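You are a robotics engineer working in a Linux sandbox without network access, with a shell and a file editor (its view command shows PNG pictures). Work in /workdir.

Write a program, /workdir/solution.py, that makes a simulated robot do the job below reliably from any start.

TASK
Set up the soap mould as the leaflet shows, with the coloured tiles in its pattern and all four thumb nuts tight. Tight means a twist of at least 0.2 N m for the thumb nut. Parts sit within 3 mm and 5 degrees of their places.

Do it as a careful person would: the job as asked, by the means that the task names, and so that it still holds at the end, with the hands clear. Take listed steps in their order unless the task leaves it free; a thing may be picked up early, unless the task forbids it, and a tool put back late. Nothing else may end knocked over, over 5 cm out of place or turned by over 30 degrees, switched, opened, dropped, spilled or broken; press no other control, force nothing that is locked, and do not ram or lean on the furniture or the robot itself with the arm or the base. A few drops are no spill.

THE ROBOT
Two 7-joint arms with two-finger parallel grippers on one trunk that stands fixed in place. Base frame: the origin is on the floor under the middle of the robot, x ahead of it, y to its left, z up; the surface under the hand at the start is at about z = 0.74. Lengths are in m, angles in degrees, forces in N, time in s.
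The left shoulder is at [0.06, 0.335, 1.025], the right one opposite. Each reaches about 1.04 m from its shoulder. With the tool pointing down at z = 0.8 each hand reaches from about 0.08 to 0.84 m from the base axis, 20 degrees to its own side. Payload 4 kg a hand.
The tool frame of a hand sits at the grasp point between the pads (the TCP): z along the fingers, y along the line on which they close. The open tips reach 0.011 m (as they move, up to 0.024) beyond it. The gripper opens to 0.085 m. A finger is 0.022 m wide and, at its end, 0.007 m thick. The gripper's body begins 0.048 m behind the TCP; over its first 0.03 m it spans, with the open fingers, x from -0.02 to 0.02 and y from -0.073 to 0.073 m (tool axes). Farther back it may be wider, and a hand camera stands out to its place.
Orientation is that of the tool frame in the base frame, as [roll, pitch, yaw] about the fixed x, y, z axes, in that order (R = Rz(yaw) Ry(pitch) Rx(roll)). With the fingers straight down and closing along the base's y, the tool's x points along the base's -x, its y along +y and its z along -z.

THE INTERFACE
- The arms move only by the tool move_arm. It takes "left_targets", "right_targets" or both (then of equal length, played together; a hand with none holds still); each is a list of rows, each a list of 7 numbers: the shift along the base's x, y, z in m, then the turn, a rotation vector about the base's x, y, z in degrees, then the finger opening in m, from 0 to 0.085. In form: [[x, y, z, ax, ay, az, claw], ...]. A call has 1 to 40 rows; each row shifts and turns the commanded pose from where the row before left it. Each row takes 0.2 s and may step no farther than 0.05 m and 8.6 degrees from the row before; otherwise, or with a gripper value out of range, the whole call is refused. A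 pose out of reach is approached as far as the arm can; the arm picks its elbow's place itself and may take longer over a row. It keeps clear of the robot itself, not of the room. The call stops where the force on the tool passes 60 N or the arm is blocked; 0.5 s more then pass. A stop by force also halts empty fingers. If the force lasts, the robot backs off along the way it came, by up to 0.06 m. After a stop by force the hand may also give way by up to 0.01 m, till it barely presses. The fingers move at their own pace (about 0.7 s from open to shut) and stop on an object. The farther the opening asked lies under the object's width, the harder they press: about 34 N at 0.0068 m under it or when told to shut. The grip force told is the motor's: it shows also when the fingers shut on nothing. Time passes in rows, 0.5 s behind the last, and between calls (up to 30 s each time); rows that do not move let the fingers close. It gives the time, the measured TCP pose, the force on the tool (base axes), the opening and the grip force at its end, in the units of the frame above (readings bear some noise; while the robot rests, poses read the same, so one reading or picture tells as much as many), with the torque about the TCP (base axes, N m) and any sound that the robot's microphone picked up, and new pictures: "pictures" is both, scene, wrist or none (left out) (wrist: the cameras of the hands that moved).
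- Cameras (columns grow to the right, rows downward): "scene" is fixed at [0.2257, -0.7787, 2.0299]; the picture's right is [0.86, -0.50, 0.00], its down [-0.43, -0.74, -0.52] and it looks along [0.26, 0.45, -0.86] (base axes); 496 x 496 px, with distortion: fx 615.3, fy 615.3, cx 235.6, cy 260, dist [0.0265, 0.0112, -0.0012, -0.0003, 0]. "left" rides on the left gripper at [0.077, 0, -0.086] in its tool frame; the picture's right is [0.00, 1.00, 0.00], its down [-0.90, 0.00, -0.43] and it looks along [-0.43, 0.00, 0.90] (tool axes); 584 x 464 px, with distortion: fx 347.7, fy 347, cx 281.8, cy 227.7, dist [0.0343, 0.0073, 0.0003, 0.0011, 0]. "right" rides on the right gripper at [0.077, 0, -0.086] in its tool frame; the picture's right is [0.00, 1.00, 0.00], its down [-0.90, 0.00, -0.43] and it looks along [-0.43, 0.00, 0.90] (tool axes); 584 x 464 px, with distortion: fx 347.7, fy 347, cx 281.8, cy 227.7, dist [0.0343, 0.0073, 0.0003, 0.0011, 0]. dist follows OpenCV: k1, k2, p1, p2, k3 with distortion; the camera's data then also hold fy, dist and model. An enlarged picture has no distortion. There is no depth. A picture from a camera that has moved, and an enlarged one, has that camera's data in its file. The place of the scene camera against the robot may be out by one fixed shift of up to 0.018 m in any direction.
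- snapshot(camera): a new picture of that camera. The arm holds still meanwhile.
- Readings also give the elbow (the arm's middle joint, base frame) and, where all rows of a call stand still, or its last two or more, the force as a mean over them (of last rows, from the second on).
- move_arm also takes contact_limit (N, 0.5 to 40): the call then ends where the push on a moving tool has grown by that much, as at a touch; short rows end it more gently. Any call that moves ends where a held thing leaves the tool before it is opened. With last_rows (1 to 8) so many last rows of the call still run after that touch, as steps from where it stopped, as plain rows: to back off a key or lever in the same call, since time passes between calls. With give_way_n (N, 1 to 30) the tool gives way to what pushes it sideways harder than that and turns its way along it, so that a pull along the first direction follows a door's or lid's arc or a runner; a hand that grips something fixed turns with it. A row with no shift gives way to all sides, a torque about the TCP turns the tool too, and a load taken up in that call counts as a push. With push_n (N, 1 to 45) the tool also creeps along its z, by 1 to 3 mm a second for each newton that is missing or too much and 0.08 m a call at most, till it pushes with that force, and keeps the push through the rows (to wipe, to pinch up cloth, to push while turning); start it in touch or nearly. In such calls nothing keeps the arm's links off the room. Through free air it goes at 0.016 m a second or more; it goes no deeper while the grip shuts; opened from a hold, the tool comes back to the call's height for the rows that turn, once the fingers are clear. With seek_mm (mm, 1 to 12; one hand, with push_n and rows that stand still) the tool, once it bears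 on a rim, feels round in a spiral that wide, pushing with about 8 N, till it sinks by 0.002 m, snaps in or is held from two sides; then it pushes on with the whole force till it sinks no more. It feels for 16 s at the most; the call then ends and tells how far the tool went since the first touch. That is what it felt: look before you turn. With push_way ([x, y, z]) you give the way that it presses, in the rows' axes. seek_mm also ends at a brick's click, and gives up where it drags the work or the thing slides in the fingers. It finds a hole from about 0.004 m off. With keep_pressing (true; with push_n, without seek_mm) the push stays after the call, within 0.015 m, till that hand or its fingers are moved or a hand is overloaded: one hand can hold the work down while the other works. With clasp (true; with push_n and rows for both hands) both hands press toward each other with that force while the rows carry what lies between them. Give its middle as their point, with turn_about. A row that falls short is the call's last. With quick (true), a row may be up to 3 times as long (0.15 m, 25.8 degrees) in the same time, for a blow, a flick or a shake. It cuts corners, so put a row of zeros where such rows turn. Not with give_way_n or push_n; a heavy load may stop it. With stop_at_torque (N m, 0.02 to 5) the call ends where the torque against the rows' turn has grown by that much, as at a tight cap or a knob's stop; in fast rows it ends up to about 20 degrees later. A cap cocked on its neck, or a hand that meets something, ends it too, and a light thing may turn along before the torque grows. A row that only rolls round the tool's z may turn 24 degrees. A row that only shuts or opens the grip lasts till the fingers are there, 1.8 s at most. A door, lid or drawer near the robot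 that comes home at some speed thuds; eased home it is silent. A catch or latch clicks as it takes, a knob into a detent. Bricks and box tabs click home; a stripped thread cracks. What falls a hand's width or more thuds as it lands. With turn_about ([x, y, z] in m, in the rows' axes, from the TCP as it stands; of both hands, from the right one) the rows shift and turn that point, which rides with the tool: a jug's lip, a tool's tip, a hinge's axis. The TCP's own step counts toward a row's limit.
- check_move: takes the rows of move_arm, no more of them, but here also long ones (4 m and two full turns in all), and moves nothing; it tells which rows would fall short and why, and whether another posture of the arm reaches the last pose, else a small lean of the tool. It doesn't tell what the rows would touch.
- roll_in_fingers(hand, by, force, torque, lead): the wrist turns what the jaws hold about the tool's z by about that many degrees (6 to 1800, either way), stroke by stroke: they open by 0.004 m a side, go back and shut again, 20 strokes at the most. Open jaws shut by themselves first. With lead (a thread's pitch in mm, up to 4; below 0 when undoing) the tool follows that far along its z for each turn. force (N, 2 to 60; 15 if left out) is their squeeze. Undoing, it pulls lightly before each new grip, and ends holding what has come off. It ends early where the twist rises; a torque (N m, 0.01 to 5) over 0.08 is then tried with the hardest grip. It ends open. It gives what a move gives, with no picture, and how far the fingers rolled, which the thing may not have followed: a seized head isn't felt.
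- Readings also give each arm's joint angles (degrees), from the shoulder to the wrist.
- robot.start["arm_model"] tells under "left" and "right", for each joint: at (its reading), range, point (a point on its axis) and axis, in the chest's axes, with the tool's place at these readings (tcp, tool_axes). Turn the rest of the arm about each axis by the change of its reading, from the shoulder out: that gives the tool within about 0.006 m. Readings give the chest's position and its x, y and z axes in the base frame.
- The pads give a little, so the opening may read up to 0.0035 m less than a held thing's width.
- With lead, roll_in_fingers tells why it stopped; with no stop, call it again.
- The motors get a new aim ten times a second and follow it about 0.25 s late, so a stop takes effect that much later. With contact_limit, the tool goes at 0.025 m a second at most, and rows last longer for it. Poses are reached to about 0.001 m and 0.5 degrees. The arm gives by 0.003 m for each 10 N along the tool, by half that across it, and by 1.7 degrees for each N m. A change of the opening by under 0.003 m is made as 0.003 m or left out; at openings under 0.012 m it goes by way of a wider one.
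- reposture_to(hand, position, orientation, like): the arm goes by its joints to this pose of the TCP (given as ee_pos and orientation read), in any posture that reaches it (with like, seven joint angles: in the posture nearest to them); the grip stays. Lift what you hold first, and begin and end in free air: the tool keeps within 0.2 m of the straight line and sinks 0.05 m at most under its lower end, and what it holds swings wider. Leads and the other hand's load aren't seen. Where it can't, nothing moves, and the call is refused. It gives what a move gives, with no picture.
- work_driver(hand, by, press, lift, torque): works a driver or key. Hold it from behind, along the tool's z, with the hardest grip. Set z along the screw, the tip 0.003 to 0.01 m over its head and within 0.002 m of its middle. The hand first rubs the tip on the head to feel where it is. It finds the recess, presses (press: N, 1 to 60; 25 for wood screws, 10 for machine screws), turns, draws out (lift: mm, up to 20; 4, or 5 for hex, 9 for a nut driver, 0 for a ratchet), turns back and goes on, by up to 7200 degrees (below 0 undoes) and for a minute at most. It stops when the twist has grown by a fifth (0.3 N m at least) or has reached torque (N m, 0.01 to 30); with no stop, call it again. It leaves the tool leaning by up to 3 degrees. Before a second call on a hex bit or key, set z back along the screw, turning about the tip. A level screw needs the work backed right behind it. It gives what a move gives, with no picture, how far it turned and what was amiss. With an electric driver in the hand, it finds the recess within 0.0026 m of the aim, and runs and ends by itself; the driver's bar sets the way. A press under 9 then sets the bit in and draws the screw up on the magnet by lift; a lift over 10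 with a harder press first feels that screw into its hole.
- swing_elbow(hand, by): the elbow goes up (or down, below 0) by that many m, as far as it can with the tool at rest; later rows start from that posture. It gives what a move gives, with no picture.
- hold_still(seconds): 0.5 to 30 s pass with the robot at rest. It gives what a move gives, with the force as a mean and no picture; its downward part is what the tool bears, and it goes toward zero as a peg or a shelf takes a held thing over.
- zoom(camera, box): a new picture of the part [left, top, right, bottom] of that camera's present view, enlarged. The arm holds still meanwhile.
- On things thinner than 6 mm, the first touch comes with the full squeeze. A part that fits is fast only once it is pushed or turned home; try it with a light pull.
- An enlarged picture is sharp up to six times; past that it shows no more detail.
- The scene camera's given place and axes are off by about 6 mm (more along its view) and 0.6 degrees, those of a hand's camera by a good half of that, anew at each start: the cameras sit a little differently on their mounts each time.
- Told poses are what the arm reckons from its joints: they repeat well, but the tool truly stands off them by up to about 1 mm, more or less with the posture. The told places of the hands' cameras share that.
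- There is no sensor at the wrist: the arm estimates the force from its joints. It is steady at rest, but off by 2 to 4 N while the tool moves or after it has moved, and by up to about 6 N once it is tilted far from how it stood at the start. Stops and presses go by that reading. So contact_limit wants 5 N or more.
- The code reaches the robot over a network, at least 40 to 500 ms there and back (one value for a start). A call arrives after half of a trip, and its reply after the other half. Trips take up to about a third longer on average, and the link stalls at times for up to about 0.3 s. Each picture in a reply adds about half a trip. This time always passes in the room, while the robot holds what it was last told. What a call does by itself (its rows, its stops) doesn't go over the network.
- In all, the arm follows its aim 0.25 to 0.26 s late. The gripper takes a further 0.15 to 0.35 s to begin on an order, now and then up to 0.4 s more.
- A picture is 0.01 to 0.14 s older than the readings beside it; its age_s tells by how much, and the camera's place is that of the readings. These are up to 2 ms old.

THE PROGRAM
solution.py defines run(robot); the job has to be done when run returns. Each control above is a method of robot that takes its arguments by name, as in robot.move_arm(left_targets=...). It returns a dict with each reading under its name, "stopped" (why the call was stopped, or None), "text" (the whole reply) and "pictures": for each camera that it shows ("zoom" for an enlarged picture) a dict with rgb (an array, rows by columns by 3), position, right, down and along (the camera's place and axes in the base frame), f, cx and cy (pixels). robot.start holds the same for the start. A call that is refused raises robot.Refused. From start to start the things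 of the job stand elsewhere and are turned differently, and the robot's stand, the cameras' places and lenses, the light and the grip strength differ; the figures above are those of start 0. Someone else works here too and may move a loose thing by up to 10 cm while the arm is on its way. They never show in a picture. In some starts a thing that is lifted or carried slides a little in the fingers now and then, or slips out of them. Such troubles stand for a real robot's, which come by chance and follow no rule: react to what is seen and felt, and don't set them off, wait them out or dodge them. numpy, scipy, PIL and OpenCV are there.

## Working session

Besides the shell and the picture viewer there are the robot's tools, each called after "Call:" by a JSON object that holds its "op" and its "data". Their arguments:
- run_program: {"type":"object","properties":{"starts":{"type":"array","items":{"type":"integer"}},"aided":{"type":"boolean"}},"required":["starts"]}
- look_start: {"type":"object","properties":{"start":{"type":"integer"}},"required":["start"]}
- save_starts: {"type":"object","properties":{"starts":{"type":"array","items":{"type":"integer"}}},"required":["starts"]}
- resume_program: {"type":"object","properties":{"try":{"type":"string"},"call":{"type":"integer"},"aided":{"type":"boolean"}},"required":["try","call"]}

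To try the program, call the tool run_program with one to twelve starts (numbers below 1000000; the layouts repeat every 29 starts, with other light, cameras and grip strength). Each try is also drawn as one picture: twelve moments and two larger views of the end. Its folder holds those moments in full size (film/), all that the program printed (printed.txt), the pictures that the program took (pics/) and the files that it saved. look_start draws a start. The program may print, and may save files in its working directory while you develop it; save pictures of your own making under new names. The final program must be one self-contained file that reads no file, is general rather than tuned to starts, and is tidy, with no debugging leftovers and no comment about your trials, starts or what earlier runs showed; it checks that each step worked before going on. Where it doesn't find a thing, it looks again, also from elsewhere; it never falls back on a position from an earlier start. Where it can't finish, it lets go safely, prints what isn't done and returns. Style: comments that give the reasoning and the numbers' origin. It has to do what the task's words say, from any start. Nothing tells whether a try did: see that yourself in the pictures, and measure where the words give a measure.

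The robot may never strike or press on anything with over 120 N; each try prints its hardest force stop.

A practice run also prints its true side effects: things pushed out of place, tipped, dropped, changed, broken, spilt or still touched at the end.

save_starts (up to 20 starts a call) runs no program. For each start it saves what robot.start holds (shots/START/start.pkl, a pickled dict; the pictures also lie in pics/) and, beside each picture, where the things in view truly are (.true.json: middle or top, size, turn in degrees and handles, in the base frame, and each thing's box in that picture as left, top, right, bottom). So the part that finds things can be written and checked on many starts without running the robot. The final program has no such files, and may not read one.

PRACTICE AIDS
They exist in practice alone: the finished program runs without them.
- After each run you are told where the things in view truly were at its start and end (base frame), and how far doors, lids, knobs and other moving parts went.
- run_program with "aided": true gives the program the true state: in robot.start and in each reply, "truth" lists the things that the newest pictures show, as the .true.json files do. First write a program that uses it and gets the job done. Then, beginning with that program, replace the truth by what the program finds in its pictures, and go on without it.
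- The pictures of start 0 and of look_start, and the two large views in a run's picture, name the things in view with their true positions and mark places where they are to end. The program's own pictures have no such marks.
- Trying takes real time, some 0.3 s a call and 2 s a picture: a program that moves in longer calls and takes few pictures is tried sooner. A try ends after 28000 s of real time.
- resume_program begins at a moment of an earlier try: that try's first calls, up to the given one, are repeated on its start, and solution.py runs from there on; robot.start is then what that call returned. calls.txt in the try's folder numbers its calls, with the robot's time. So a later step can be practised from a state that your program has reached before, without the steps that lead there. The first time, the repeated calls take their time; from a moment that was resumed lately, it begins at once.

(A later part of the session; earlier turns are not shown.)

```bash
cd /workdir && cat src/70_job.py
```

```text
# --------------------------------------------------------------------- job

# Little sideways moves (mm, along and across the part) that feel for a pocket, a stud or a groove.
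RING = [(1.6, 0), (0, 1.6), (-1.6, 0), (0, -1.6), (1.6, 0), (0, 0)]
CROSS = [(0, 1.5), (0, 0), (2.2, 0), (-2.2, 0), (0, 0), (0, -1.2), (0, 0)]
LINE = [(2.2, 0), (-2.2, 0), (0, 0)]
# Height over its seat at which a part meets the mould, how far aside it is landed, how it feels.
# A board that lands beside its grooves bears on both sides and is levelled by that.
ENTRY = {SIDE: (50.3, 0, RING), END: (40, -2.5, CROSS), SHORT: (40, -2.5, CROSS), LONG: (40, 0, LINE),
         **{kind: (3, 0, RING) for kind in TILES.values()}}
SEAT = 14.7     # the deck as the boards feel it; the pockets are 3 deep


class Slot:
    """A place on the base for one part; its seats are the ways round in which that may sit."""

    def __init__(self, kind, x, y, z, yaws):
        self.kind, self.part, self.done = kind, None, False
        self.steps = self.troubles = 0
        self.tries = 0      # how often a part was brought to it
        self.rolled = 0     # degrees that a nut has been turned by
        self.seats = [flat(x * MM, y * MM, z * MM, yaw) for yaw in yaws]

    def __str__(self):
        x, y = self.seats[0][:2, 3] / MM
        return f"{self.kind.name} at ({x:.0f}, {y:.0f}) mm on the base"


def slots(pattern):
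    """All places in the order of the leaflet's steps."""
    return [*(Slot(TILES[colour], x, y, SEAT - 3, (90, -90)) for colour, (x, y) in zip(pattern, POCKETS)),
            Slot(SIDE, 0, 70, SEAT, [180]), Slot(SIDE, 0, -70, SEAT, [0]),
            *(Slot(END, x, 0, SEAT, (90, -90)) for x, width in GROOVES if width > 10),
            *(Slot(SHORT, x, 0, SEAT, (90, -90)) for x, width in GROOVES if width < 10),
            Slot(LONG, 0, 0, SEAT, (0, 180)),
            *(Slot(NUT, x, y, SEAT + 40, range(0, 360, 90)) for x, y in STUDS)]


class Job(Hands):

    def survey(self):
        views = []
        for arm in self.arms:
            for sweep in SWEEPS:
                if arm.calibrate(more := self.sweep(arm, *sweep)):
                    views += more
                    break
            else:
                raise Trouble(f"the {arm.hand} camera shows nothing clearly")
        self.read_leaflet()
        missing = self.take_stock(views)
        for arm, sweep in itertools.product(self.arms, SWEEPS[1:]):
            if missing:
                note("missing", [kind.name for kind in missing])  #dev
                more = self.sweep(arm, *sweep)
                views += more
                missing = self.take_stock(more)
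        if BASE in missing or RACK in missing:
            raise Trouble("the base or the rack is nowhere to be seen")
        self.map_ground(views)

    def read_leaflet(self):
        for place in ((0.62, -0.1, 1.08), (0.6, 0.08, 1.1), (0.68, -0.2, 1.06), (0.58, 0.0, 1.02)):
            view = self.look_from(self.arms[1], frame(place, leaning(0, (30, 0))))
            card = find_card(view)
            pattern = card is not None and read_pattern(view, card)
            if pattern:
                self.card, self.slots = moved(card, CARD), slots(pattern)
                return
        raise Trouble("the leaflet cannot be read")

    def sight_base(self, views, hidden=()):
        """Measure the base anew in some views; the parts on it count as well.

        A camera misjudges distance by up to 3 mm. The base is kept on the table, and the
        pose that is returned, with that error, serves for judging the same views."""
        loose = [b for p in self.loose() for b in p.solids]
        T, share, count = fit(views, self.mould(), self.base.pose, spread((3, 3, 2), (0, 0, 1)), [*hidden, *loose])
        note("base", S(gap(self.base.pose, T)), share, count)  #dev
        if share < 0.6:
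            self.base.state = "moved"
            raise Trouble("the base is no longer where it was")
        self.set_base(flat(*T[:2, 3], TABLE, heading(T)))
        return T

    def find_base(self):
        """Look for the base round where it was: by its colour, then by its edges alone."""
        views, old, mould = self.circle(self.base.middle, 0.4), self.base.pose, self.mould()
        masks = self.masks(BASE, views, self.base, *(p for p in self.parts if p.seat is not None))
        found = propose(masks, BASE.outline, np.eye(3), lambda points: self.inland(points) > 0)
        # The base looks the same both ways round, and it cannot have turned that far.
        starts = [T @ flat(0, 0, 0, 180 * round(heading(inv(T) @ old) / 180)) for T, _ in found[:3]]
        starts += [old @ flat(x, y, 0, yaw) for x, y, yaw in itertools.product(*[(0, -0.06, 0.06)] * 2, (0, -16, 16))]
        for T in starts:
            for mm, degrees in ((35, 9), (6, 2)):
                T, share, _ = fit(views, mould, T, spread((mm, mm, 0), (0, 0, degrees)))
            note("base?", S(gap(old, T)), share)  #dev
            if share > 0.7:
                self.set_base(T)
                self.base.state = "known"
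                return
        raise Trouble("the base is nowhere to be seen")

    def slide_base(self):
        """Slide the base by two of its studs until the hands can work all over it."""
        slide = self.best_slide()
        if slide is None:
            raise Trouble("there is no room to slide the base nearer")
        shift, tools, swept, in_way = slide
        note("===== slide", shift, [str(p) for p in in_way])  #dev
        if in_way:
            return self.relay(in_way[0], (), swept)
        holds, hands = [inv(self.base.pose) @ tool for tool in tools], []
        try:
            for arm, hold in zip(self.arms, holds):
                self.travel(arm, self.raised(self.base.pose @ hold), STUD + 2 * PLAY, alone=not hands)
                self.sight_base([arm.look()], hands)
                arm.aim = arm.pose
                arm.go(self.base.pose @ hold, contact_limit=10)
                arm.grip(0.0)
                note("stud", arm.opening, S(gap(self.base.pose @ hold, arm.pose)))  #dev
                if abs(arm.opening - STUD) > 2 * MM:
                    raise Trouble("the stud is not between the fingers")
                hands += moved(arm.pose, hand_boxes(STUD))
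            # The base slides at about 8 N; much more means that it has met something.
            start, n = arm.pose, int(np.ceil(norm(shift) / 0.004))
            for count in np.diff([*range(0, n, 40), n]):
                rows = [[*map(float, shift / n), 0, 0, 0, 0.0]] * count
                if arm.link.call("move_arm", left_targets=rows, right_targets=rows, contact_limit=25)["stopped"]:
                    break
            self.set_base(shifted(self.base.pose, (arm.pose - start)[:3, 3] * (1, 1, 0)))
            note("slid", (arm.pose - start)[:3, 3] * 1e3, [a.reading("contact_force") for a in self.arms])  #dev
        finally:
            for arm in self.arms:
                arm.aim = arm.pose
                arm.grip(STUD + 2 * PLAY)
            for arm in self.arms:
                arm.move(self.raised(shifted(arm.pose, UP * 0.06)))
        self.park(self.arms[0])
        self.sight_base([arm.look()])

    def advance(self, slot):
        """Take the next step toward filling a slot."""
        if slot.part is not None:
            return self.tighten(slot)
        # What has fallen on the base has to go first.
        deck = moved(self.base.pose, [box((-128, -88, 0), (128, 88, 200))])
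        on_base = [p for p in self.loose() if clearance(p.solids, deck) < 0]
        loose = [p for p in on_base or self.loose() if p.kind is slot.kind]
        if on_base and not loose:
            return self.relay(on_base[0], ())
        if not loose:
            return self.parts.append(Part(slot.kind, self.rack.pose, "moved"))
        loose.sort(key=lambda p: norm(p.middle - self.base.middle))
        ways = self.fitting_grips(loose[0], slot)
        if on_base and (not ways or self.snag(loose[0]) is not None):
            return self.relay(loose[0], ())
        if self.shortfall(self.base.pose) > 0.008 and (slot.kind is NUT or not ways):
            return self.slide_base()
        if not ways:
            raise Trouble("no hand has room at the seat")
        picks = [(self.best_pick(p, ways) if p.upright else None, p) for p in loose]
        best, part = min(picks, key=lambda pick: (pick[0] or (1000 + (not pick[1].upright),))[0])
        if part.state == "seen" and (part.kind is END or not part.upright or levelled(part.kind, part.pose)[1]):
            return self.inspect(part)
        if not part.upright:
            passing = self.passing_grips(part, slot)
            best = self.best_pick(part, passing)
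            if best is None:
                return self.relay(part, passing)
        elif best is None:
            return self.relay(part, ways)
        _, arm, grip = best
        self.pick(arm, part, grip)
        if not grip.proper:
            arm = self.hand_over(arm)
        effort, seat = self.fitting(arm, part, arm.way, slot)
        if effort == np.inf:
            return self.set_aside(arm, ways)
        slot.tries += 1
        if part.kind is NUT:
            self.set_on_stud(arm, seat)
        else:
            self.insert(arm, seat, 1.0 if slot.tries % 2 else 1.6)
        self.let_go(arm, arm.way.width + 10 * MM)
        part.state = "fallen"       # until it is seen to sit right
        if part.kind is not NUT and not self.confirm(arm, part, seat):
            raise Trouble(f"the {part} does not sit right")
        self.count_in(slot, part, seat)

    def count_in(self, slot, part, seat):
        part.seat, part.pose, part.state = seat, self.base.pose @ seat, "known"
        slot.part, slot.done = part, part.kind is not NUT

    def height(self, arm, seat):
        """How high the held part is over its seat."""
        return (inv(self.base.pose @ seat) @ arm.pose @ arm.held)[2, 3]

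    def gauge(self, arm, view, doubt):
        """The held part's pose in the tool frame, as a view shows it."""
        T = arm.pose @ arm.held
        seen, share, _ = fit([view], arm.part.kind.shape, T, doubt)
        note("in hand", S(gap(T, seen)), share)  #dev
        return inv(arm.pose) @ seen if share > 0.6 else arm.held

    def hover(self, arm, seat, height, aside=0.0):
        """Look at seat and part from above, then hold the part still over the seat."""
        self.travel(arm, self.raised(self.base.pose @ seat @ inv(arm.held), arm.load))
        view = arm.look()
        if arm.part.kind.tile:
            # A round boss may squeeze along the pads, and any part may have slid down in them.
            arm.held = self.gauge(arm, view, spread((6, 0.5, 9), (0, 5, 3)))
        elif arm.part.kind is NUT:
            # The camera cannot tell the one from the other, but the first is good for 2 mm only.
            slid = self.gauge(arm, view, spread((0, 0, 12), 0))
            arm.held = slid if gap(arm.held, slid)[2] < -2.6 * MM else self.gauge(arm, view, spread((4, 4, 0), 0))
        self.sight_base([view], moved(arm.pose, arm.load, 2 * MM))
        arm.aim = arm.pose
        arm.settle(self.base.pose @ seat @ frame((0, aside * MM, height)) @ inv(arm.held))

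    def lower(self, arm, seat, height, step, limit):
        """Go down till the held part is at a height over its seat; returns whether it met something."""
        return bool(arm.go(shifted(arm.aim, UP * (height - self.height(arm, seat))), step=step, contact_limit=limit))

    def insert(self, arm, seat, width):
        """Bring the held tile or board down into its seat, feeling for it; it stays in the fingers.

        width: a factor on the sideways moves."""
        kind = arm.part.kind
        entry, aside, pattern = ENTRY[kind]
        entry *= MM
        # A part that has slid hangs lower than reckoned, by up to 16 mm.
        self.hover(arm, seat, entry + 0.018, aside)
        over = arm.aim
        touched = self.lower(arm, seat, entry - 0.0035, 0.0015, 7)
        slid = max(0.0, self.height(arm, seat) - entry)
        note("land", touched, (self.height(arm, seat) - entry) * 1e3, arm.reading("contact_force"))  #dev
        # The arm gives 0.3 mm for each N: 2.5 mm too deep keep it pressing with about 8 N.
        middle = frame((*over[:2, 3], arm.aim[2, 3] - 0.0025 * touched), over[:3, :3])
        axes = (self.base.pose @ seat)[:3, :3]
        arm.go(middle, *(shifted(middle, axes @ (width * x, width * y - aside, -1.5 * (k + 1) / len(pattern)) * MM)
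                         for k, (x, y) in enumerate(pattern)), step=0.0011)
        note("swept", (self.height(arm, seat) - entry) * 1e3, (arm.pose[2, 3] - arm.aim[2, 3]) * 1e3, arm.reading("contact_force"))  #dev
        if kind.tile:
            return
        touched = self.lower(arm, seat, 0.004, 0.004, 10) or self.lower(arm, seat, -0.004, 0.0015, 10)
        note("bottom", touched, self.height(arm, seat) * 1e3, arm.reading("contact_force"))  #dev
        # A board that is held up at one end tips in the fingers, and stops 15 mm high or more.
        if self.height(arm, seat) - slid > 0.009:
            raise Trouble(f"the {kind.name} does not go in")
        if kind in (SIDE, END):
            # The play is taken out outward, which leaves the most room for what comes between.
            outward = self.base.pose[:3, :3] @ unit(seat[:3, 3] * (1, 1, 0))
            arm.go(shifted(arm.aim, outward * 0.0018 + UP * 0.003 * (not touched)), step=0.001)

    def set_on_stud(self, arm, seat):
        """Bring the held nut down to the start of the thread; it stays in the fingers."""
        def is_on():
            # The nut meets the stud's tip 10 mm over its seat, and the thread at 6 mm.
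            # It may have slid down between the pads, or been driven up by the push.
            arm.held = self.gauge(arm, arm.look(), spread((0, 0, 12), 0))
            note("nut at", self.height(arm, seat) * 1e3, S(gap(self.base.pose @ seat @ inv(arm.held), arm.pose)))  #dev
            return self.height(arm, seat) < 7.8 * MM

        self.hover(arm, seat, 0.024)
        self.lower(arm, seat, 0.003, 0.0015, 7)
        if not is_on():
            arm.go(rest=1, push_n=8, seek_mm=4)
            if not is_on():
                raise Trouble("the nut does not go on")

    def sits(self, views, part, seat):
        """Whether some views show a part in its seat, well within the 3 mm and 5 degrees allowed."""
        place = self.sight_base(views, moved(self.base.pose @ seat, [part.kind.hull], 3 * MM)) @ seat
        doubt = spread(2, 2 * (part.kind is not NUT))
        T, share, count = fit(views, part.kind.shape, place, doubt, self.screens(part), wide=False)
        note("seated", part, S(gap(place, T)), share, count)  #dev
        # Even a board with one end up on the rim matches with three quarters of its edges.
        return share > (0.75 if part.kind.tile else 0.85) and (np.abs(gap(place, T)) < spread(2.3, 3)).all()

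    def confirm(self, arm, part, seat):
        """See whether a part that was just let go sits right."""
        place = self.base.pose @ seat
        middle, views = put(place, part.kind.hull[0][:3, 3]), [arm.look()]
        if not part.kind.tile:
            # The camera has looked along the board; its height shows only from aside.
            across = unit(np.cross(views[0].eye - middle, UP))
            poses = sorted(self.lookouts(arm, middle, 0.26), key=lambda T: abs(arm.wound(T) - arm.wound_now) / 4000
                           - min(0.12, abs(((T @ LENS)[:3, 3] - middle) @ across)))
            views += [self.look_from(arm, T) for T in poses[:1]]
        return self.sits(views, part, seat) or self.sits(self.circle(middle, 0.26), part, seat)

    def wring(self, arm, tool):
        """Turn a nut on with the hardest grip; returns whether it proved tight.

        The wrist's torque reading swings by about 0.1 N m, so a single stop at 0.3 proves
        little, but three do. The last strokes go on until the pads slip or 0.45 is read."""
        def stroke(limit):
            arm.aim = arm.pose
            arm.move(tool, rest=1)
            arm.grip(0.0)
            stopped = arm.go(*(tool @ frame(rot=turn("z", a)) for a in range(3, 37, 3)), stop_at_torque=limit)
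            arm.grip(NUT.width + 2 * PLAY)
            note("stroke", limit, bool(stopped))  #dev
            return bool(stopped)

        stops = []
        while stops.count(True) < 3:
            stops.append(stroke(0.3))
            if stops.count(False) == 3:
                return False
        for _ in range(3):
            stroke(0.45)
        return True

    def tighten(self, slot):
        """Turn a nut that stands on its stud down until it is tight."""
        nut = slot.part
        ways = self.fitting_grips(nut, slot)
        if not ways:
            raise Trouble("no hand has room at the nut")
        _, arm, grip = ways[0]
        nut.seat = self.fitting(arm, nut, grip, slot)[1]
        note("===== tighten", arm.hand)  #dev
        self.travel(arm, self.raised(self.base.pose @ nut.seat @ grip.tool), grip.opening)
        self.sight_base([arm.look()], grown(nut.bulk, 5 * MM))
        try:
            self.close_on(arm, nut, grip, UP)
        except Trouble:
            slot.part, nut.seat, nut.state = None, None, "fallen"
            raise
        arm.part, nut.state = None, "known"
        tool, tight = nut.pose @ grip.tool, False
        arm.grip(grip.opening)
        for _ in range(6):
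            # The hand follows the thread down by up to 2.5 mm, and its tips must stay off the side.
            arm.aim = arm.pose
            arm.settle(frame(tool[:3, 3] + 0.0025 * UP, leaning(twist_and_lean(arm.pose)[0])), 0.6 * MM)
            reply = arm.link.call("roll_in_fingers", hand=arm.hand, by=900, force=15, torque=0.25, lead=1.0)
            slot.rolled += reply["fingers rolled"]
            note("rolled", reply["fingers rolled"], bool(reply["stopped"]), S(gap(tool, arm.pose)))  #dev
            # It takes six turns; after that a weak grip may slip without the rise being felt.
            if (reply["stopped"] or slot.rolled > 2400) and (tight := self.wring(arm, tool)):
                break
        arm.aim = arm.pose
        arm.move(self.raised(shifted(arm.aim, UP * 0.06)), rest=1)
        slot.done = self.confirm(arm, nut, nut.seat) and tight
        if not slot.done:
            raise Trouble("the nut is not tight yet")

    def recover(self):
        """Empty the hands, and find what is not where it was."""
        for arm in self.arms:
            arm.untangle()
            if arm.part is not None:
                self.set_aside(arm)
        if self.base.state == "moved":
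            self.find_base()
        while lost := [p for p in self.parts if p.state in ("moved", "fallen")]:
            self.check_seats(lost[0], self.find_again(lost[0]))

    def check_seats(self, part, views):
        """Count a part as fitted if it has dropped right into a place for it."""
        for slot in self.vacant(part.kind):
            seat = min(slot.seats, key=lambda seat: norm(gap(self.base.pose @ seat, part.pose)[3:]))
            off = inv(self.base.pose @ seat) @ part.pose
            # A nut that stands less than 8 mm over its seat is on the thread.
            if off[2, 2] > 0.97 and norm(off[:2, 3]) < 0.02 and (
                    norm(off[:2, 3]) < 4 * MM and off[2, 3] < 8 * MM if part.kind is NUT else self.sits(views, part, seat)):
                return self.count_in(slot, part, seat)

    def assemble(self):
        """Work on the first slot that is not done, again and again."""
        while slot := next((slot for slot in self.slots if not slot.done), None):
            if slot.steps > 40 or slot.troubles > 9:
                raise Trouble(f"the {slot} could not be fitted")
            if not slot.steps:  #dev
                checkpoint(self)  #dev
            slot.steps += 1
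            try:
                self.recover()
                if not slot.done:
                    self.advance(slot)
            except Trouble as trouble:
                print(f"{slot}: {trouble}")
                note("TROUBLE", trouble)  #dev
                slot.troubles += 1

    def finish(self):
        """Leave the hands empty and clear of the work."""
        for arm in self.arms:
            with contextlib.suppress(Trouble):
                if arm.part is not None:
                    self.set_aside(arm)
            with contextlib.suppress(Trouble):
                if arm.part is not None:
                    arm.go(shifted(arm.pose, -UP * 0.3), step=0.005, contact_limit=8)
                    self.let_go(arm, arm.way.opening)
            with contextlib.suppress(Trouble):
                self.park(arm)


def run(robot):
    job = Job(robot)
    try:
        job.survey()
        job.assemble()
        print("The mould is set up and its nuts are tight.")
    except Trouble as trouble:
        print(f"Given up: {trouble}.")
        print("Not done:", "; ".join(str(slot) for slot in job.slots if not slot.done) or "all of it")
    finally:
        job.finish()
```

```bash
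cd /workdir && cat src/50_plan.py src/60_hands.py
```

```text
# ---------------------------------------------------------------- planning

HEADROOM = 0.03             # of hand and load over the highest thing on the table: a load may sag
PLAY = 7 * MM               # between each open finger and the part that it goes for
TIGHT = 3.5 * MM            # the same where parts stand close together
LEANS = (0, 12, -12, 24, -24, 36, -36, 48, -48, 60, -60)    # a leaning tool reaches farther
MEETING = np.array([0.46, 0.0, 0.98])       # free air in front of the robot, where the hands meet


class Grip:
    """A way to hold a part. up (to the hand) and across (the closing line) are in its frame.

    lean: about the closing line; roll: about the part's length, so that the pads tip
    the part as they close. tool is the hand's pose once they have, take the one before.
    shallow: with the very tips, which is good for clearing a part away only."""

    def __init__(self, kind, up, across, offset, lean, roll=0, play=PLAY, shallow=False):
        self.height = height = np.abs(up) @ kind.size
        depth = min(22 * MM, max(height - 2.5 * MM, 0.8 * height))
        round_ = kind is NUT and abs(across[2]) < 0.5
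        self.width = kind.width if round_ else np.abs(across) @ kind.size
        # From the top, across the thickness or the boss: the hold in which a part is fitted.
        self.proper = up[2] > 0.5 and (round_ or abs(across[1]) > 0.5)
        if self.proper:
            self.width, depth = kind.width, kind.depth
        if shallow:
            self.proper, depth = False, min(8 * MM, depth / 2)
        rot = turn(across, lean) @ np.c_[np.cross(up, across), across, -up]
        tips = kind.hull[0][:3, 3] + (offset, 0, 0) + up * (height / 2 - depth)
        pivot = frame(tips + up * depth / 2)
        # A leaning pad reaches down with a corner, so its middle stays higher and goes on farther.
        slant = np.radians(lean)
        tips += (up * 10 * abs(np.sin(slant)) + np.cross(up, across) * 8 * np.sin(2 * slant)) * MM
        self.tool = frame(tips - rot[:, 2] * tip_depth(self.width), rot)
        self.take = pivot @ frame(rot=turn("x", roll)) @ inv(pivot) @ self.tool
        self.opening = self.width + 2 * play + depth * abs(np.sin(np.radians(roll)))
        self.load = moved(inv(self.tool), [kind.hull])
        self.up, self.offset, self.lean, self.roll = up, abs(offset), abs(lean), abs(roll)
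        self.cost = (self.lean + 400 * self.offset + 4 * self.roll + 20 * (play < PLAY) + 30 * shallow
                     + 30 * (up[2] > 0.5 and not self.proper))


def grips(kind, up=UP):
    """All ways to take a part of which the side nearest to up (own frame) lies on top."""
    k = np.abs(up).argmax()
    return grips_from(kind, k, np.sign(up[k]))


@functools.lru_cache(None)
def grips_from(kind, k, sign):
    up = np.eye(3)[k] * sign
    lines = [s * e for e in np.eye(3) for s in (1, -1) if e @ up == 0 and e @ kind.size < 0.06]
    if kind is NUT and k == 2:
        lines = [turn("z", angle)[0] for angle in range(0, 360, 30)]
    offsets = [0] if k == 0 else [*kind.offsets]
    ways = list(itertools.product(lines, offsets, LEANS))
    if kind.size[0] > 0.1 and k:
        if k == 2:
            ways += itertools.product(lines, offsets, (0, 24, -24), (15, -15, 30, -30))
        # A board that stands or lies close along something else may still be free toward an end.
        outer = np.linspace(0.046, kind.size[0] / 2 - 0.012, 1 + int(kind.size[0] / 0.1))
        ways += itertools.product(lines, [*outer, *-outer], LEANS)
        offsets += [*outer, *-outer]
    ways += itertools.product(lines, offsets, LEANS[:5], [0], [TIGHT], (False, True))
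    return sorted((Grip(kind, up, *way) for way in ways), key=lambda grip: grip.cost)


class Planner(Scene):
    """Chooses arms, grips and places; it moves nothing."""

    def __init__(self, arms):
        super().__init__()
        self.arms = arms
        self.misses = []        # tool poses at which a grip came to nothing

    @property
    def cruise(self):
        tops = [p.middle[2] + np.abs(p.pose[2, :3]) @ p.kind.hull[1] for p in self.loose()]
        return max([TABLE + STUD_TOP * MM, *tops]) + HEADROOM

    def raised(self, tool, load=()):
        """A tool pose lifted as far as it takes to clear all parts."""
        return shifted(tool, UP * max(0.0, self.cruise - lowest(moved(tool, [*hand_boxes(0.03), *load]))))

    def other(self, arm):
        return self.arms[arm is self.arms[0]]

    def room(self, tool, opening, *but):
        """Clearance of a hand from the table and from all things but the named ones."""
        hand = moved(tool, hand_boxes(opening))
        return min(clearance(hand, self.obstacles(tool[:3, 3], *but)), lowest(hand) - TABLE + 3 * MM)

    def effort(self, arm, tool, opening, load, *but):
        """How awkward a pose is for a hand that comes to it from above; infinite if it cannot."""
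        over = self.raised(tool, load)
        if not (arm.reaches(tool) and arm.reaches(over)):
            return np.inf
        room = self.room(tool, opening, *but)
        if room < 1.5 * MM or clearance(moved(over, hand_boxes(opening)), self.card) < 10 * MM:
            return np.inf
        return abs(arm.wound(tool)) / 30 - min(room, 8 * MM) / MM + 10 * arm.stretch(tool)

    def failures(self, tool):
        """How often a hand has come to nothing at this very pose."""
        return sum(norm((T - tool)[:3, 3]) < 0.01 and (np.abs(T[:3, :3].T @ tool[:3, :3]).diagonal() > 0.985).all()
                   for T in self.misses)

    def taking(self, arm, part, grip, pose=None, *but):
        """The effort to take a part; a grip that has failed there comes last."""
        tool = (part.pose if pose is None else pose) @ grip.take
        effort = self.effort(arm, tool, grip.opening, grip.load, part, *but)
        # The fingers must not close on a neighbour as well.
        if effort == np.inf or self.room(tool, grip.width, part, *but) < -2 * MM:
            return np.inf
        return effort + 60 * self.failures(tool)

    def fitting(self, arm, part, grip, slot):
        """The effort to fit a part with a grip, and the seat for it."""
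        # A nut is turned in the hold in which it is set on, so the tool has to stand upright.
        if not grip.proper or grip.roll or grip.offset > 0.03 or grip.lean > (0 if slot.kind is NUT else 36):
            return np.inf, None
        return min(((self.effort(arm, self.base.pose @ seat @ grip.tool, grip.width + 10 * MM, grip.load, part), seat)
                    for seat in slot.seats), key=lambda way: way[0])

    def fitting_grips(self, part, slot):
        """The ways (cost, arm, grip) in which a part can be set into a slot."""
        ways = [(grip.cost + self.fitting(arm, part, grip, slot)[0], arm, grip)
                for grip in grips(part.kind) for arm in self.arms]
        return sorted((way for way in ways if way[0] < np.inf), key=lambda way: way[0])

    def snag(self, part):
        """Where along its length a stud sticks deepest in a part that is not in its seat, or None."""
        tips = put(inv(part.pose) @ self.base.pose, np.array([(x, y, STUD_TOP) for x, y in STUDS]) * MM)
        inside = [(z, x) for x, y, z in tips if part.kind is SIDE and z > 0 and np.hypot(abs(x) - 0.11, y) < 0.01]
        return max(inside)[1] if inside else None

    def any_grips(self, part):
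        """The ways (cost, arm, grip) to take a part just for moving it; it is drawn off a stud from close by."""
        snag = self.snag(part)
        return [(grip.cost + (0 if snag is None else 1500 * abs(grip.tool[0, 3] - 0.7 * snag)), arm, grip)
                for grip in grips(part.kind, part.pose[2, :3]) for arm in self.arms]

    def best_pick(self, part, ways, pose=None, *but):
        """The best of some ways (cost, arm, grip) once the taking is counted in, or None."""
        best = (np.inf,)
        for cost, arm, grip in ways:
            # No taking has an effort below -8.
            if cost - 8 < best[0]:
                best = min(best, (cost + self.taking(arm, part, grip, pose, *but), arm, grip), key=lambda way: way[0])
        return best if best[0] < np.inf else None

    def best_shove(self, part):
        """How to push a part to where the fingers have room for it: (arm, tool, shift) or None."""
        hull, ways = moved(part.pose, [part.kind.hull]), self.any_grips(part)
        T, half = hull[0]
        others = [*self.card, *(b for p in self.things(part) for b in p.solids)]
        for length, k, sign in itertools.product((0.025, 0.05, 0.1), np.flatnonzero(np.abs(T[2, :3]) < 0.5), (1, -1)):
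            way = sign * unit(T[:3, k] * (1, 1, 0))
            # What the part lies against or on will guide it.
            swept = [(shifted(T, way * d), half) for d in np.linspace(0, length, 6)]
            if (clearance(swept, others) < -3 * MM or self.inland(put(swept[-1][0], CORNERS * half)).min() < 0.03
                    or not self.best_pick(part, ways, shifted(part.pose, way * length))):
                continue
            behind = frame(T[:3, 3] - way * (half[k] + 0.016), np.c_[way, np.cross(UP, way), UP])
            for lean, arm, twist in itertools.product((0, 20, 40), self.arms, (90, -90, 0, 180)):
                rot = leaning(heading(behind) + twist, unit((T[:3, 3] - arm.shoulder)[:2]) * lean)
                tool = frame(behind[:3, 3] - rot[:, 2] * tip_depth(0), rot)
                tool = shifted(tool, UP * (lowest(hull) + MM - lowest(moved(tool, hand_boxes(0)))))
                if (not self.failures(tool) and clearance(moved(tool, hand_boxes(0)), hull) > 2 * MM and all(
                        self.effort(arm, shifted(tool, way * d), 0, (), part) < np.inf for d in (0, length / 2, length))):
                    return arm, tool, way * (length + 0.008)
        return None

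    def meeting(self, kind, giver, grip):
        """Where a part that is held the wrong way up passes to the other hand: (pose, grip) or None."""
        taker = self.other(giver)
        hold = moved(grip.tool, hand_boxes(grip.width + 8 * MM))
        for second in grips(kind):
            if not second.proper or second.lean or second.roll or clearance(
                    hold, moved(second.tool, hand_boxes(second.opening))) < 1.5 * MM:
                continue
            # The hands come from their own sides, both leaning alike.
            a, b = grip.tool[:3, 2], second.tool[:3, 2]
            sideways = unit(b - a) * giver.side
            for down in [unit(a + b)] if a @ b > -0.9 else [turn(a, k) @ grip.tool[:3, 0] for k in range(0, 360, 45)]:
                pose = frame(MEETING, np.array([np.cross(down, sideways), sideways, -down])) @ inv(kind.hull[0])
                if all(arm.reaches(pose @ g.tool) and abs(arm.wound(pose @ g.tool)) < 110
                       for arm, g in ((giver, grip), (taker, second))):
                    return pose, second
        return None

    def passing_grips(self, part, slot):
        """The ways (cost, arm, grip) to take a part that is not upright and hand it over.

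        It is best if the other hand can fit it straight away."""
        ways = []
        for grip, arm in itertools.product(grips(part.kind, part.pose[2, :3]), self.arms):
            if grip.lean <= 24 and not grip.roll and (meeting := self.meeting(part.kind, arm, grip)):
                fits = self.fitting(self.other(arm), part, meeting[1], slot)[0] < np.inf
                ways.append((grip.cost + 40 * (not fits), arm, grip))
        return sorted(ways, key=lambda way: way[0])

    def spot(self, arm, part, grip, ways, keep_free=()):
        """A free place where a hand can set a part down, so that one of the ways takes it again.

        With no ways, or none that works, any free place is given. The part keeps its top side."""
        level = turn("x", np.degrees(np.arctan2(*grip.up[1:]))) if grip.up[0] == 0 else turn("y", -90 * grip.up[0])
        centre, half = part.kind.hull
        taken = [*keep_free, *(b for p in self.things(part) for b in moved(p.pose, [p.kind.hull]))]
        spots = CELLS[::2, ::2].reshape(-1, 3)
        free = np.min([self.inland(spots), *(np.hypot(*np.maximum(np.abs(put(inv(T), spots)) - size, 0)[:, :2].T)
                                             for T, size in taken)], 0)
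        spots = spots[free > 0.04]
        # Best are places in front of the robot, near the hand's own side, with room round them.
        spots = spots[np.argsort(np.hypot(*(spots[:, :2] - (0.48, 0.12 * arm.side)).T)
                                 - 2 * np.minimum(free[free > 0.04], 0.07))]
        fallback = None
        for point, yaw in itertools.product(spots[:300], range(0, 360, 30)):
            pose = frame(point + UP * (np.abs(grip.up) @ half), turn("z", yaw) @ level) @ inv(centre)
            hull = moved(pose, [part.kind.hull])
            if (arm.stretch(pose @ grip.tool) < REACH
                    and self.inland(put(hull[0][0], CORNERS * half)).min() > 0.03
                    and clearance(hull, taken) > 0.015
                    and self.effort(arm, pose @ grip.tool, grip.opening, grip.load, part) < np.inf):
                if not ways or self.best_pick(part, ways, pose):
                    return pose, True
                fallback = pose if fallback is None else fallback
        return fallback, False

    def shortfall(self, base):
        """By how much an upright hand that turns a nut lacks reach or room, at the worst stud."""
        lacks = []
        for x, y in STUDS:
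            tools = [frame(put(base, np.array([x, y, 105]) * MM), leaning(twist)) for twist in range(0, 360, 45)]
            lacks.append(min(arm.stretch(tools[0]) for arm in self.arms) - (REACH - 0.012))
            if max(lacks) < 0:
                low = [b for tool in tools for b in moved(shifted(tool, -0.02 * UP), hand_boxes(0.04)[-1:])]
                lacks.append(0.02 - clearance(low, self.card))
        return max(lacks)

    def stud_holds(self, shift):
        """A stud and a tool pose for each hand, by which they can slide the base together; or None."""
        holds = [[], []]
        for k, (x, y), twist in itertools.product((0, 1), STUDS, range(0, 360, 45)):
            # The studs stand 10 mm proud of the sides.
            tool = frame(put(self.base.pose, np.array([x, y, STUD_TOP - 8.5]) * MM) + UP * tip_depth(STUD), leaning(twist))
            cost = sum(self.effort(self.arms[k], shifted(tool, d), STUD + 2 * PLAY, (), *self.things()) for d in (0, shift))
            if cost < np.inf:
                holds[k].append((cost, tool))
        for (_, left), (_, right) in sorted(itertools.product(*holds), key=lambda pair: pair[0][0] + pair[1][0]):
            if left[1, 3] > right[1, 3] + 0.06 and clearance(*(moved(T, hand_boxes(0.03)) for T in (left, right))) > 0.025:
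                return left, right
        return None

    def best_slide(self):
        """How to slide the base within reach: (shift, tool poses, swept boxes, parts in the way) or None."""
        base, best = self.base.pose, (np.inf, None)
< truncated lines 260-269 >
...ERS * BASE.hull[1])).min() < 0.015:
                continue
            in_way = [p for p in self.loose() if clearance(swept, moved(p.pose, [p.kind.hull])) < 5 * MM]
            # Clearing a part away is as much bother as 0.1 m more of sliding.
            cost = norm(shift) + 0.1 * len(in_way)
            if cost < best[0] and (tools := self.stud_holds(shift)):
                best = cost, (shift, tools, swept, in_way)
        return best[1]

    def lookouts(self, arm, point, distance):
        """Poses from which an arm's camera sees a point from a distance."""
        outward = unit((point - arm.shoulder)[:2])
        poses = [self.raised(arm.facing(point, leaning(twist, outward * lean), distance, -5))
                 for lean in (0, -15, 15, -30, 30, 45) for twist in range(0, 360, 30)]
        return [T for T in poses if arm.reaches(T) and self.room(T, WIDE_OPEN) > 0.015]

    def viewpoints(self, point, distance, count):
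        """An arm, and poses from which its camera sees a point from well apart."""
        arm = self.arms[int(point[1] < 0)]
        poses = self.lookouts(arm, point, distance)
        chosen = sorted(poses, key=lambda T: norm((T @ LENS)[:2, 3] - point[:2]))[:1]
        while 0 < len(chosen) < count:
            # Apart counts up to 0.6 of the distance: beyond that a steeper view is better.
            chosen.append(max(poses, key=lambda T: 0.2 * (T @ LENS)[2, 3] + min(
                0.6 * distance, *(norm((T @ LENS - C @ LENS)[:3, 3]) for C in chosen))))
        return arm, sorted(chosen, key=lambda T: abs(arm.wound(T) - np.copysign(180, arm.wound_now)))


# ---------------------------------------------------------------- handling

SWEEPS = ((0.6, 0.42), (0.5, 0.33), (0.66, 0.36))     # how far ahead the cameras aim, and from how far


class Hands(Planner):
    """Looking, taking and setting down."""

    def __init__(self, robot):
        link = Link(robot)
        super().__init__([Arm(link, hand) for hand in HANDS])

    def route(self, arm, goal):
        """Poses that lead up, over all parts, round the leaflet and down to a goal."""
        start, end = self.raised(arm.aim, arm.load), self.raised(goal, arm.load)
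        routes = []
        # Where the direct way is no good, the arm draws in before it swings.
        for radius in (REACH, 0.62, 0.54, 0.46):
            inner = [arm.with_wrist(np.minimum(arm.wrist(T), (radius, np.inf, np.inf)), T[:3, :3]) for T in (start, end)]
            # A hand that swings from one lean to another may dip on the way.
            dip = max(0.0, self.cruise - 0.012 - lowest(arm.swept([start, *inner, end])))
            poses = [start, *(shifted(T, UP * dip) for T in inner), end]
            poses = [T for T, before in zip([*poses, goal], [arm.aim, *poses]) if not np.allclose(T, before)]
            faults = (sum(not arm.reaches(T, 0.3) for T in arm.path(poses))
                      + 100 * (clearance(arm.swept(poses), self.card) < 6 * MM))
            routes.append((faults, poses))
            if not faults:
                break
        return min(routes, key=lambda route: route[0])[1]

    def travel(self, arm, goal, claw=None, alone=True):
        """Take a hand to a pose in free air; alone: the other arm makes way first."""
        if alone:
            self.park(self.other(arm))
        # In free air the measured pose is the true commanded one; the reckoned one drifts.
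        arm.aim = arm.pose
        if claw is not None and self.raised(arm.aim)[2, 3] > arm.aim[2, 3] + 0.01:
            arm.move(self.raised(arm.aim))       # the fingers must not spread among the parts
        arm.move(*self.route(arm, goal), claw=claw, rest=2)
        miss = gap(goal, arm.pose)
        if norm(miss[:3]) > 0.01 or norm(miss[3:]) > np.radians(5):
            raise Trouble(f"the {arm.hand} arm did not get to its goal")
        arm.lift_elbow()

    def park(self, arm):
        if norm(arm.pose[:3, 3] - arm.home[:3, 3]) > 0.015:
            self.travel(arm, arm.home, alone=False)

    def look_from(self, arm, pose):
        self.travel(arm, pose, WIDE_OPEN)
        return arm.look()

    def sweep(self, arm, x, distance):
        """Views of an arm's half of the table; the picture's long side lies along x."""
        rot = leaning(90 * arm.side, (0, -12 * arm.side))
        return [self.look_from(arm, arm.facing((x, y * arm.side, TABLE), rot, distance, -13.5))
                for y in (0.46, 0.23, 0.0)]

    def circle(self, point, distance, count=3):
        """Views of a point from several sides."""
        arm, poses = self.viewpoints(point, distance, count)
        return [self.look_from(arm, T) for T in poses]

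    def inspect(self, part):
        """Measure how a part lies from close by; returns the views."""
        views = self.circle(part.middle, 0.26)
        T = self.locate(part, views, 0.03 + part.kind.size[0] / 2)
        note("inspect", part, T is None or S(gap(part.pose, T)))  #dev
        part.pose, part.state = (part.pose, "moved") if T is None else (T, "known")
        return views

    def find_again(self, part):
        """Look for a part round where it was, all over the table and in the mould; returns close views of it."""
        spot = np.r_[part.middle[:2], TABLE]
        looks = [lambda: self.circle(spot, 0.38),
                 lambda: [view for arm in self.arms for view in self.sweep(arm, *SWEEPS[0])],
                 lambda: self.circle(self.base.middle, 0.3, 4),
                 lambda: [view for arm in self.arms for view in self.sweep(arm, *SWEEPS[1])]]
        for look in looks:
            views = look()
            if part.state == "fallen":
                self.review(views)
            if (T := self.locate(part, views, np.inf)) is not None:
                part.pose, part.state = T, "seen"
                views = self.inspect(part)
                if part.state == "known":
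                    return views
        self.parts.remove(part)
        raise Trouble(f"the {part} is nowhere to be seen")

    def pick(self, arm, part, grip):
        note("===== pick", part, arm.hand, grip.lean, grip.proper, grip.width)  #dev
        self.travel(arm, self.raised(part.pose @ grip.take), grip.opening)
        view, doubt = arm.look(), sliding(part.pose, 7, 3 * (part.kind is not NUT))
        # From afar it is easy to mistake which face of a side has the grooves.
        starts = [part.pose @ flip for flip in part.kind.flips if flip[2, 2] > 0 and (part.upright or flip[0, 0] > 0)]
        fits = [fit([view], part.kind.shape, T, doubt, self.screens(part)) for T in starts]
        best = np.argmax([share for _, share, _ in fits])
        T, share, _ = fits[best]
        note("sight", S(gap(part.pose, T)), [round(f[1], 2) for f in fits])  #dev
        if share < 0.7:
            part.state = "moved"
            raise Trouble(f"the {part} is no longer where it was")
        part.pose = T
        if best:
            raise Trouble(f"the {part} stands the other way round")
        self.close_on(arm, part, grip, UP)
        if self.snag(part) is not None:
            # Askew on a stud, a side jams like a drawer. It is set upright, then level about its higher end.
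            end = frame((np.copysign(STUDS[0][0] * MM, part.pose[2, 0]), 0, 0))
            pivot = flat(*(part.pose @ end)[:3, 3], heading(part.pose))
            for slope in (np.degrees(np.arcsin(part.pose[2, 0])), 0):
                arm.move(pivot @ frame(rot=turn("y", -slope)) @ inv(arm.held @ end), step=0.003)
            note("levelled", arm.reading("contact_force"))  #dev
        self.lift(arm)

    def lift(self, arm):
        """Raise the held part clear of what it lay on; if the base comes up with it, put it back."""
        start, part = arm.aim, arm.part
        for _ in range(4):
            free = clearance(moved(arm.pose, arm.load), self.base.bulk) > MM
            arm.move(shifted(arm.aim, UP * 0.02), step=0.01)
            if free:
                return
            # No part weighs 1.5 N, the base with its tiles weighs 10, and the reading is off by up to 6.
            if arm.reading("contact_force")[2] < -8:
                arm.go(start, step=0.005, contact_limit=20)
                self.misses.append(start)
                self.let_go(arm, arm.way.opening)
                part.state, self.base.state = "fallen", "moved"
                raise Trouble(f"the {part} is stuck in the mould")

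    def close_on(self, arm, part, grip, back):
        """Go in on a part, against the direction back, and grip it."""
        def give_up(why):
            arm.aim = arm.pose
            arm.grip(grip.opening)
            arm.move(shifted(arm.aim, back * 0.06))
            self.misses.append(tool)
            part.state = part.state if part.state == "held" else "moved"
            raise Trouble(f"the {part} could not be gripped: {why}")

        tool = part.pose @ grip.take
        arm.aim = arm.pose
        arm.move(shifted(tool, back * 0.035), rest=2)
        arm.go(shifted(tool, arm.aim[:3, 3] - arm.pose[:3, 3]), contact_limit=10)
        if norm(arm.pose[:3, 3] - tool[:3, 3]) > 5 * MM:
            give_up("the fingers met something")
        if grip.height < 6 * MM:
            # So little stands proud that the tips must scrape what it lies on; they swing down as they close.
            # Beside a part that rests on others, they must not get deep enough to catch those.
            arm.go(shifted(arm.aim, -UP * (0.002 if levelled(part.kind, part.pose)[1] else 0.006)), step=0.0015, contact_limit=7)
            arm.aim = arm.pose
            arm.move(shifted(arm.aim, UP * (tip_depth(grip.width) - tip_depth(grip.opening))), rest=1)
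        arm.grip(0.0)
        miss = gap(tool, arm.pose)
        note("grip", arm.opening, S(miss))  #dev
        if abs(arm.opening - grip.width) > 2 * MM:
            give_up("it is not between the fingers")
        part.state = "held"
        # The pads centre and square the part; only a miss along their faces remains.
        arm.part, arm.way, arm.held = part, grip, inv(grip.tool @ frame(miss[:3] * (1, 0, 1)))

    def let_go(self, arm, opening, back=UP):
        part, arm.part = arm.part, None
        part.pose = arm.pose @ arm.held
        arm.grip(opening)
        arm.aim = arm.pose
        arm.move(self.raised(shifted(arm.aim, back * 0.06)), rest=1)

    def set_down(self, arm, pose):
        """Stand the held part at a free spot. It is let go only when the table bears it."""
        part, tool = arm.part, pose @ inv(arm.held)
        note("set down", part, pose[:3, 3], heading(pose))  #dev
        self.travel(arm, self.raised(tool, arm.load))
        arm.move(shifted(tool, UP * 0.025))
        arm.go(shifted(tool, -UP * 0.006), step=0.003, contact_limit=8)
        note("touch", S(gap(tool, arm.pose)))  #dev
        self.let_go(arm, arm.way.opening)
        T, share, _ = fit([arm.look()], part.kind.shape, pose, sliding(pose, 6, 4), self.screens(part))
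        note("stands", S(gap(pose, T)), share)  #dev
        part.pose, part.state = T, "known" if share > 0.7 else "fallen"

    def set_aside(self, arm, ways=()):
        self.lift(arm)
        pose, _ = self.spot(arm, arm.part, arm.way, ways)
        if pose is None:
            raise Trouble(f"there is no free spot for the {arm.part}")
        self.set_down(arm, pose)

    def relay(self, part, ways, keep_free=()):
        """Move a part to a spot from which one of the ways (cost, arm, grip) can take it."""
        options = self.any_grips(part)
        for _ in range(6):
            best = self.best_pick(part, options)
            if best is None:
                break
            _, arm, grip = best
            pose, serves = self.spot(arm, part, grip, ways, keep_free)
            if serves:
                self.pick(arm, part, grip)
                return self.set_down(arm, pose)
            options = [way for way in options if way[2] is not grip or way[1] is not arm]
        # A neighbour may stand too close for the fingers; then that one has to make way.
        around = moved(part.pose, [part.kind.hull], 0.03)
        neighbours = [p for p in self.loose(part) if not keep_free and clearance(p.bulk, around) < 0]
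        costs = {p: (self.best_pick(part, options, None, p) or (np.inf,))[0] for p in (None, *neighbours)}
        if min(costs.values()) == np.inf:
            if shove := self.best_shove(part):
                return self.shove(part, *shove)
            # For what has fallen between the dividers, these come out again, the long one first.
            walls = [slot for slot in self.slots if slot.kind in (SHORT, LONG) and slot.done]
            near = [slot for slot in walls if clearance(slot.part.bulk, around) < -0.005]
            if near and not keep_free:
                slot = walls[-1] if walls[-1].kind is LONG else near[0]
                wall, slot.part.seat, slot.part, slot.done = slot.part, None, None, False
                return self.relay(wall, (), around)
        for other in sorted(neighbours, key=costs.get):
            if self.best_pick(other, self.any_grips(other)):
                return self.relay(other, (), around)
        part.state = "moved"        # perhaps it does not lie as was thought
        raise Trouble(f"no hand can bring the {part} to where it is needed")

    def shove(self, part, arm, tool, shift):
        """Push a part along with the shut fingers."""
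        note("===== shove", part, arm.hand, shift)  #dev
        self.travel(arm, self.raised(tool), 0.0)
        arm.move(shifted(tool, UP * 0.035), rest=1)
        # The tips feel for the ground, so as to pass 1 mm over it and not over the part.
        arm.go(shifted(tool, -UP * 0.004), step=0.003, contact_limit=7)
        arm.move(shifted(arm.aim, UP * 0.003))
        arm.go(shifted(arm.aim, shift), step=0.005, contact_limit=10)
        arm.move(shifted(arm.aim, -unit(shift) * 0.005), self.raised(shifted(arm.aim, -unit(shift) * 0.005)))
        self.misses.append(tool)
        part.pose, part.state = shifted(part.pose, shift), "fallen"

    def hand_over(self, giver):
        """Pass a part that is held the wrong way up to the other hand, which takes it by its top."""
        part, taker = giver.part, self.other(giver)
        pose, grip = self.meeting(part.kind, giver, giver.way)
        self.travel(giver, pose @ inv(giver.held))
        part.pose = giver.pose @ giver.held
        back = part.pose[:3, 2]
        self.travel(taker, shifted(part.pose @ grip.tool, back * 0.07), grip.opening, alone=False)
        giver.move(rest=1)
        T, share, _ = fit([taker.look()], part.kind.shape, part.pose, spread(4, 3),
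                          moved(giver.pose, hand_boxes(giver.opening), MM))
        note("offered", S(gap(part.pose, T)), share)  #dev
        if share > 0.7:
            part.pose = T
        self.close_on(taker, part, grip, back)
        self.let_go(giver, giver.way.width + 8 * MM, -giver.pose[:3, 2])
        self.park(giver)
        return taker
```

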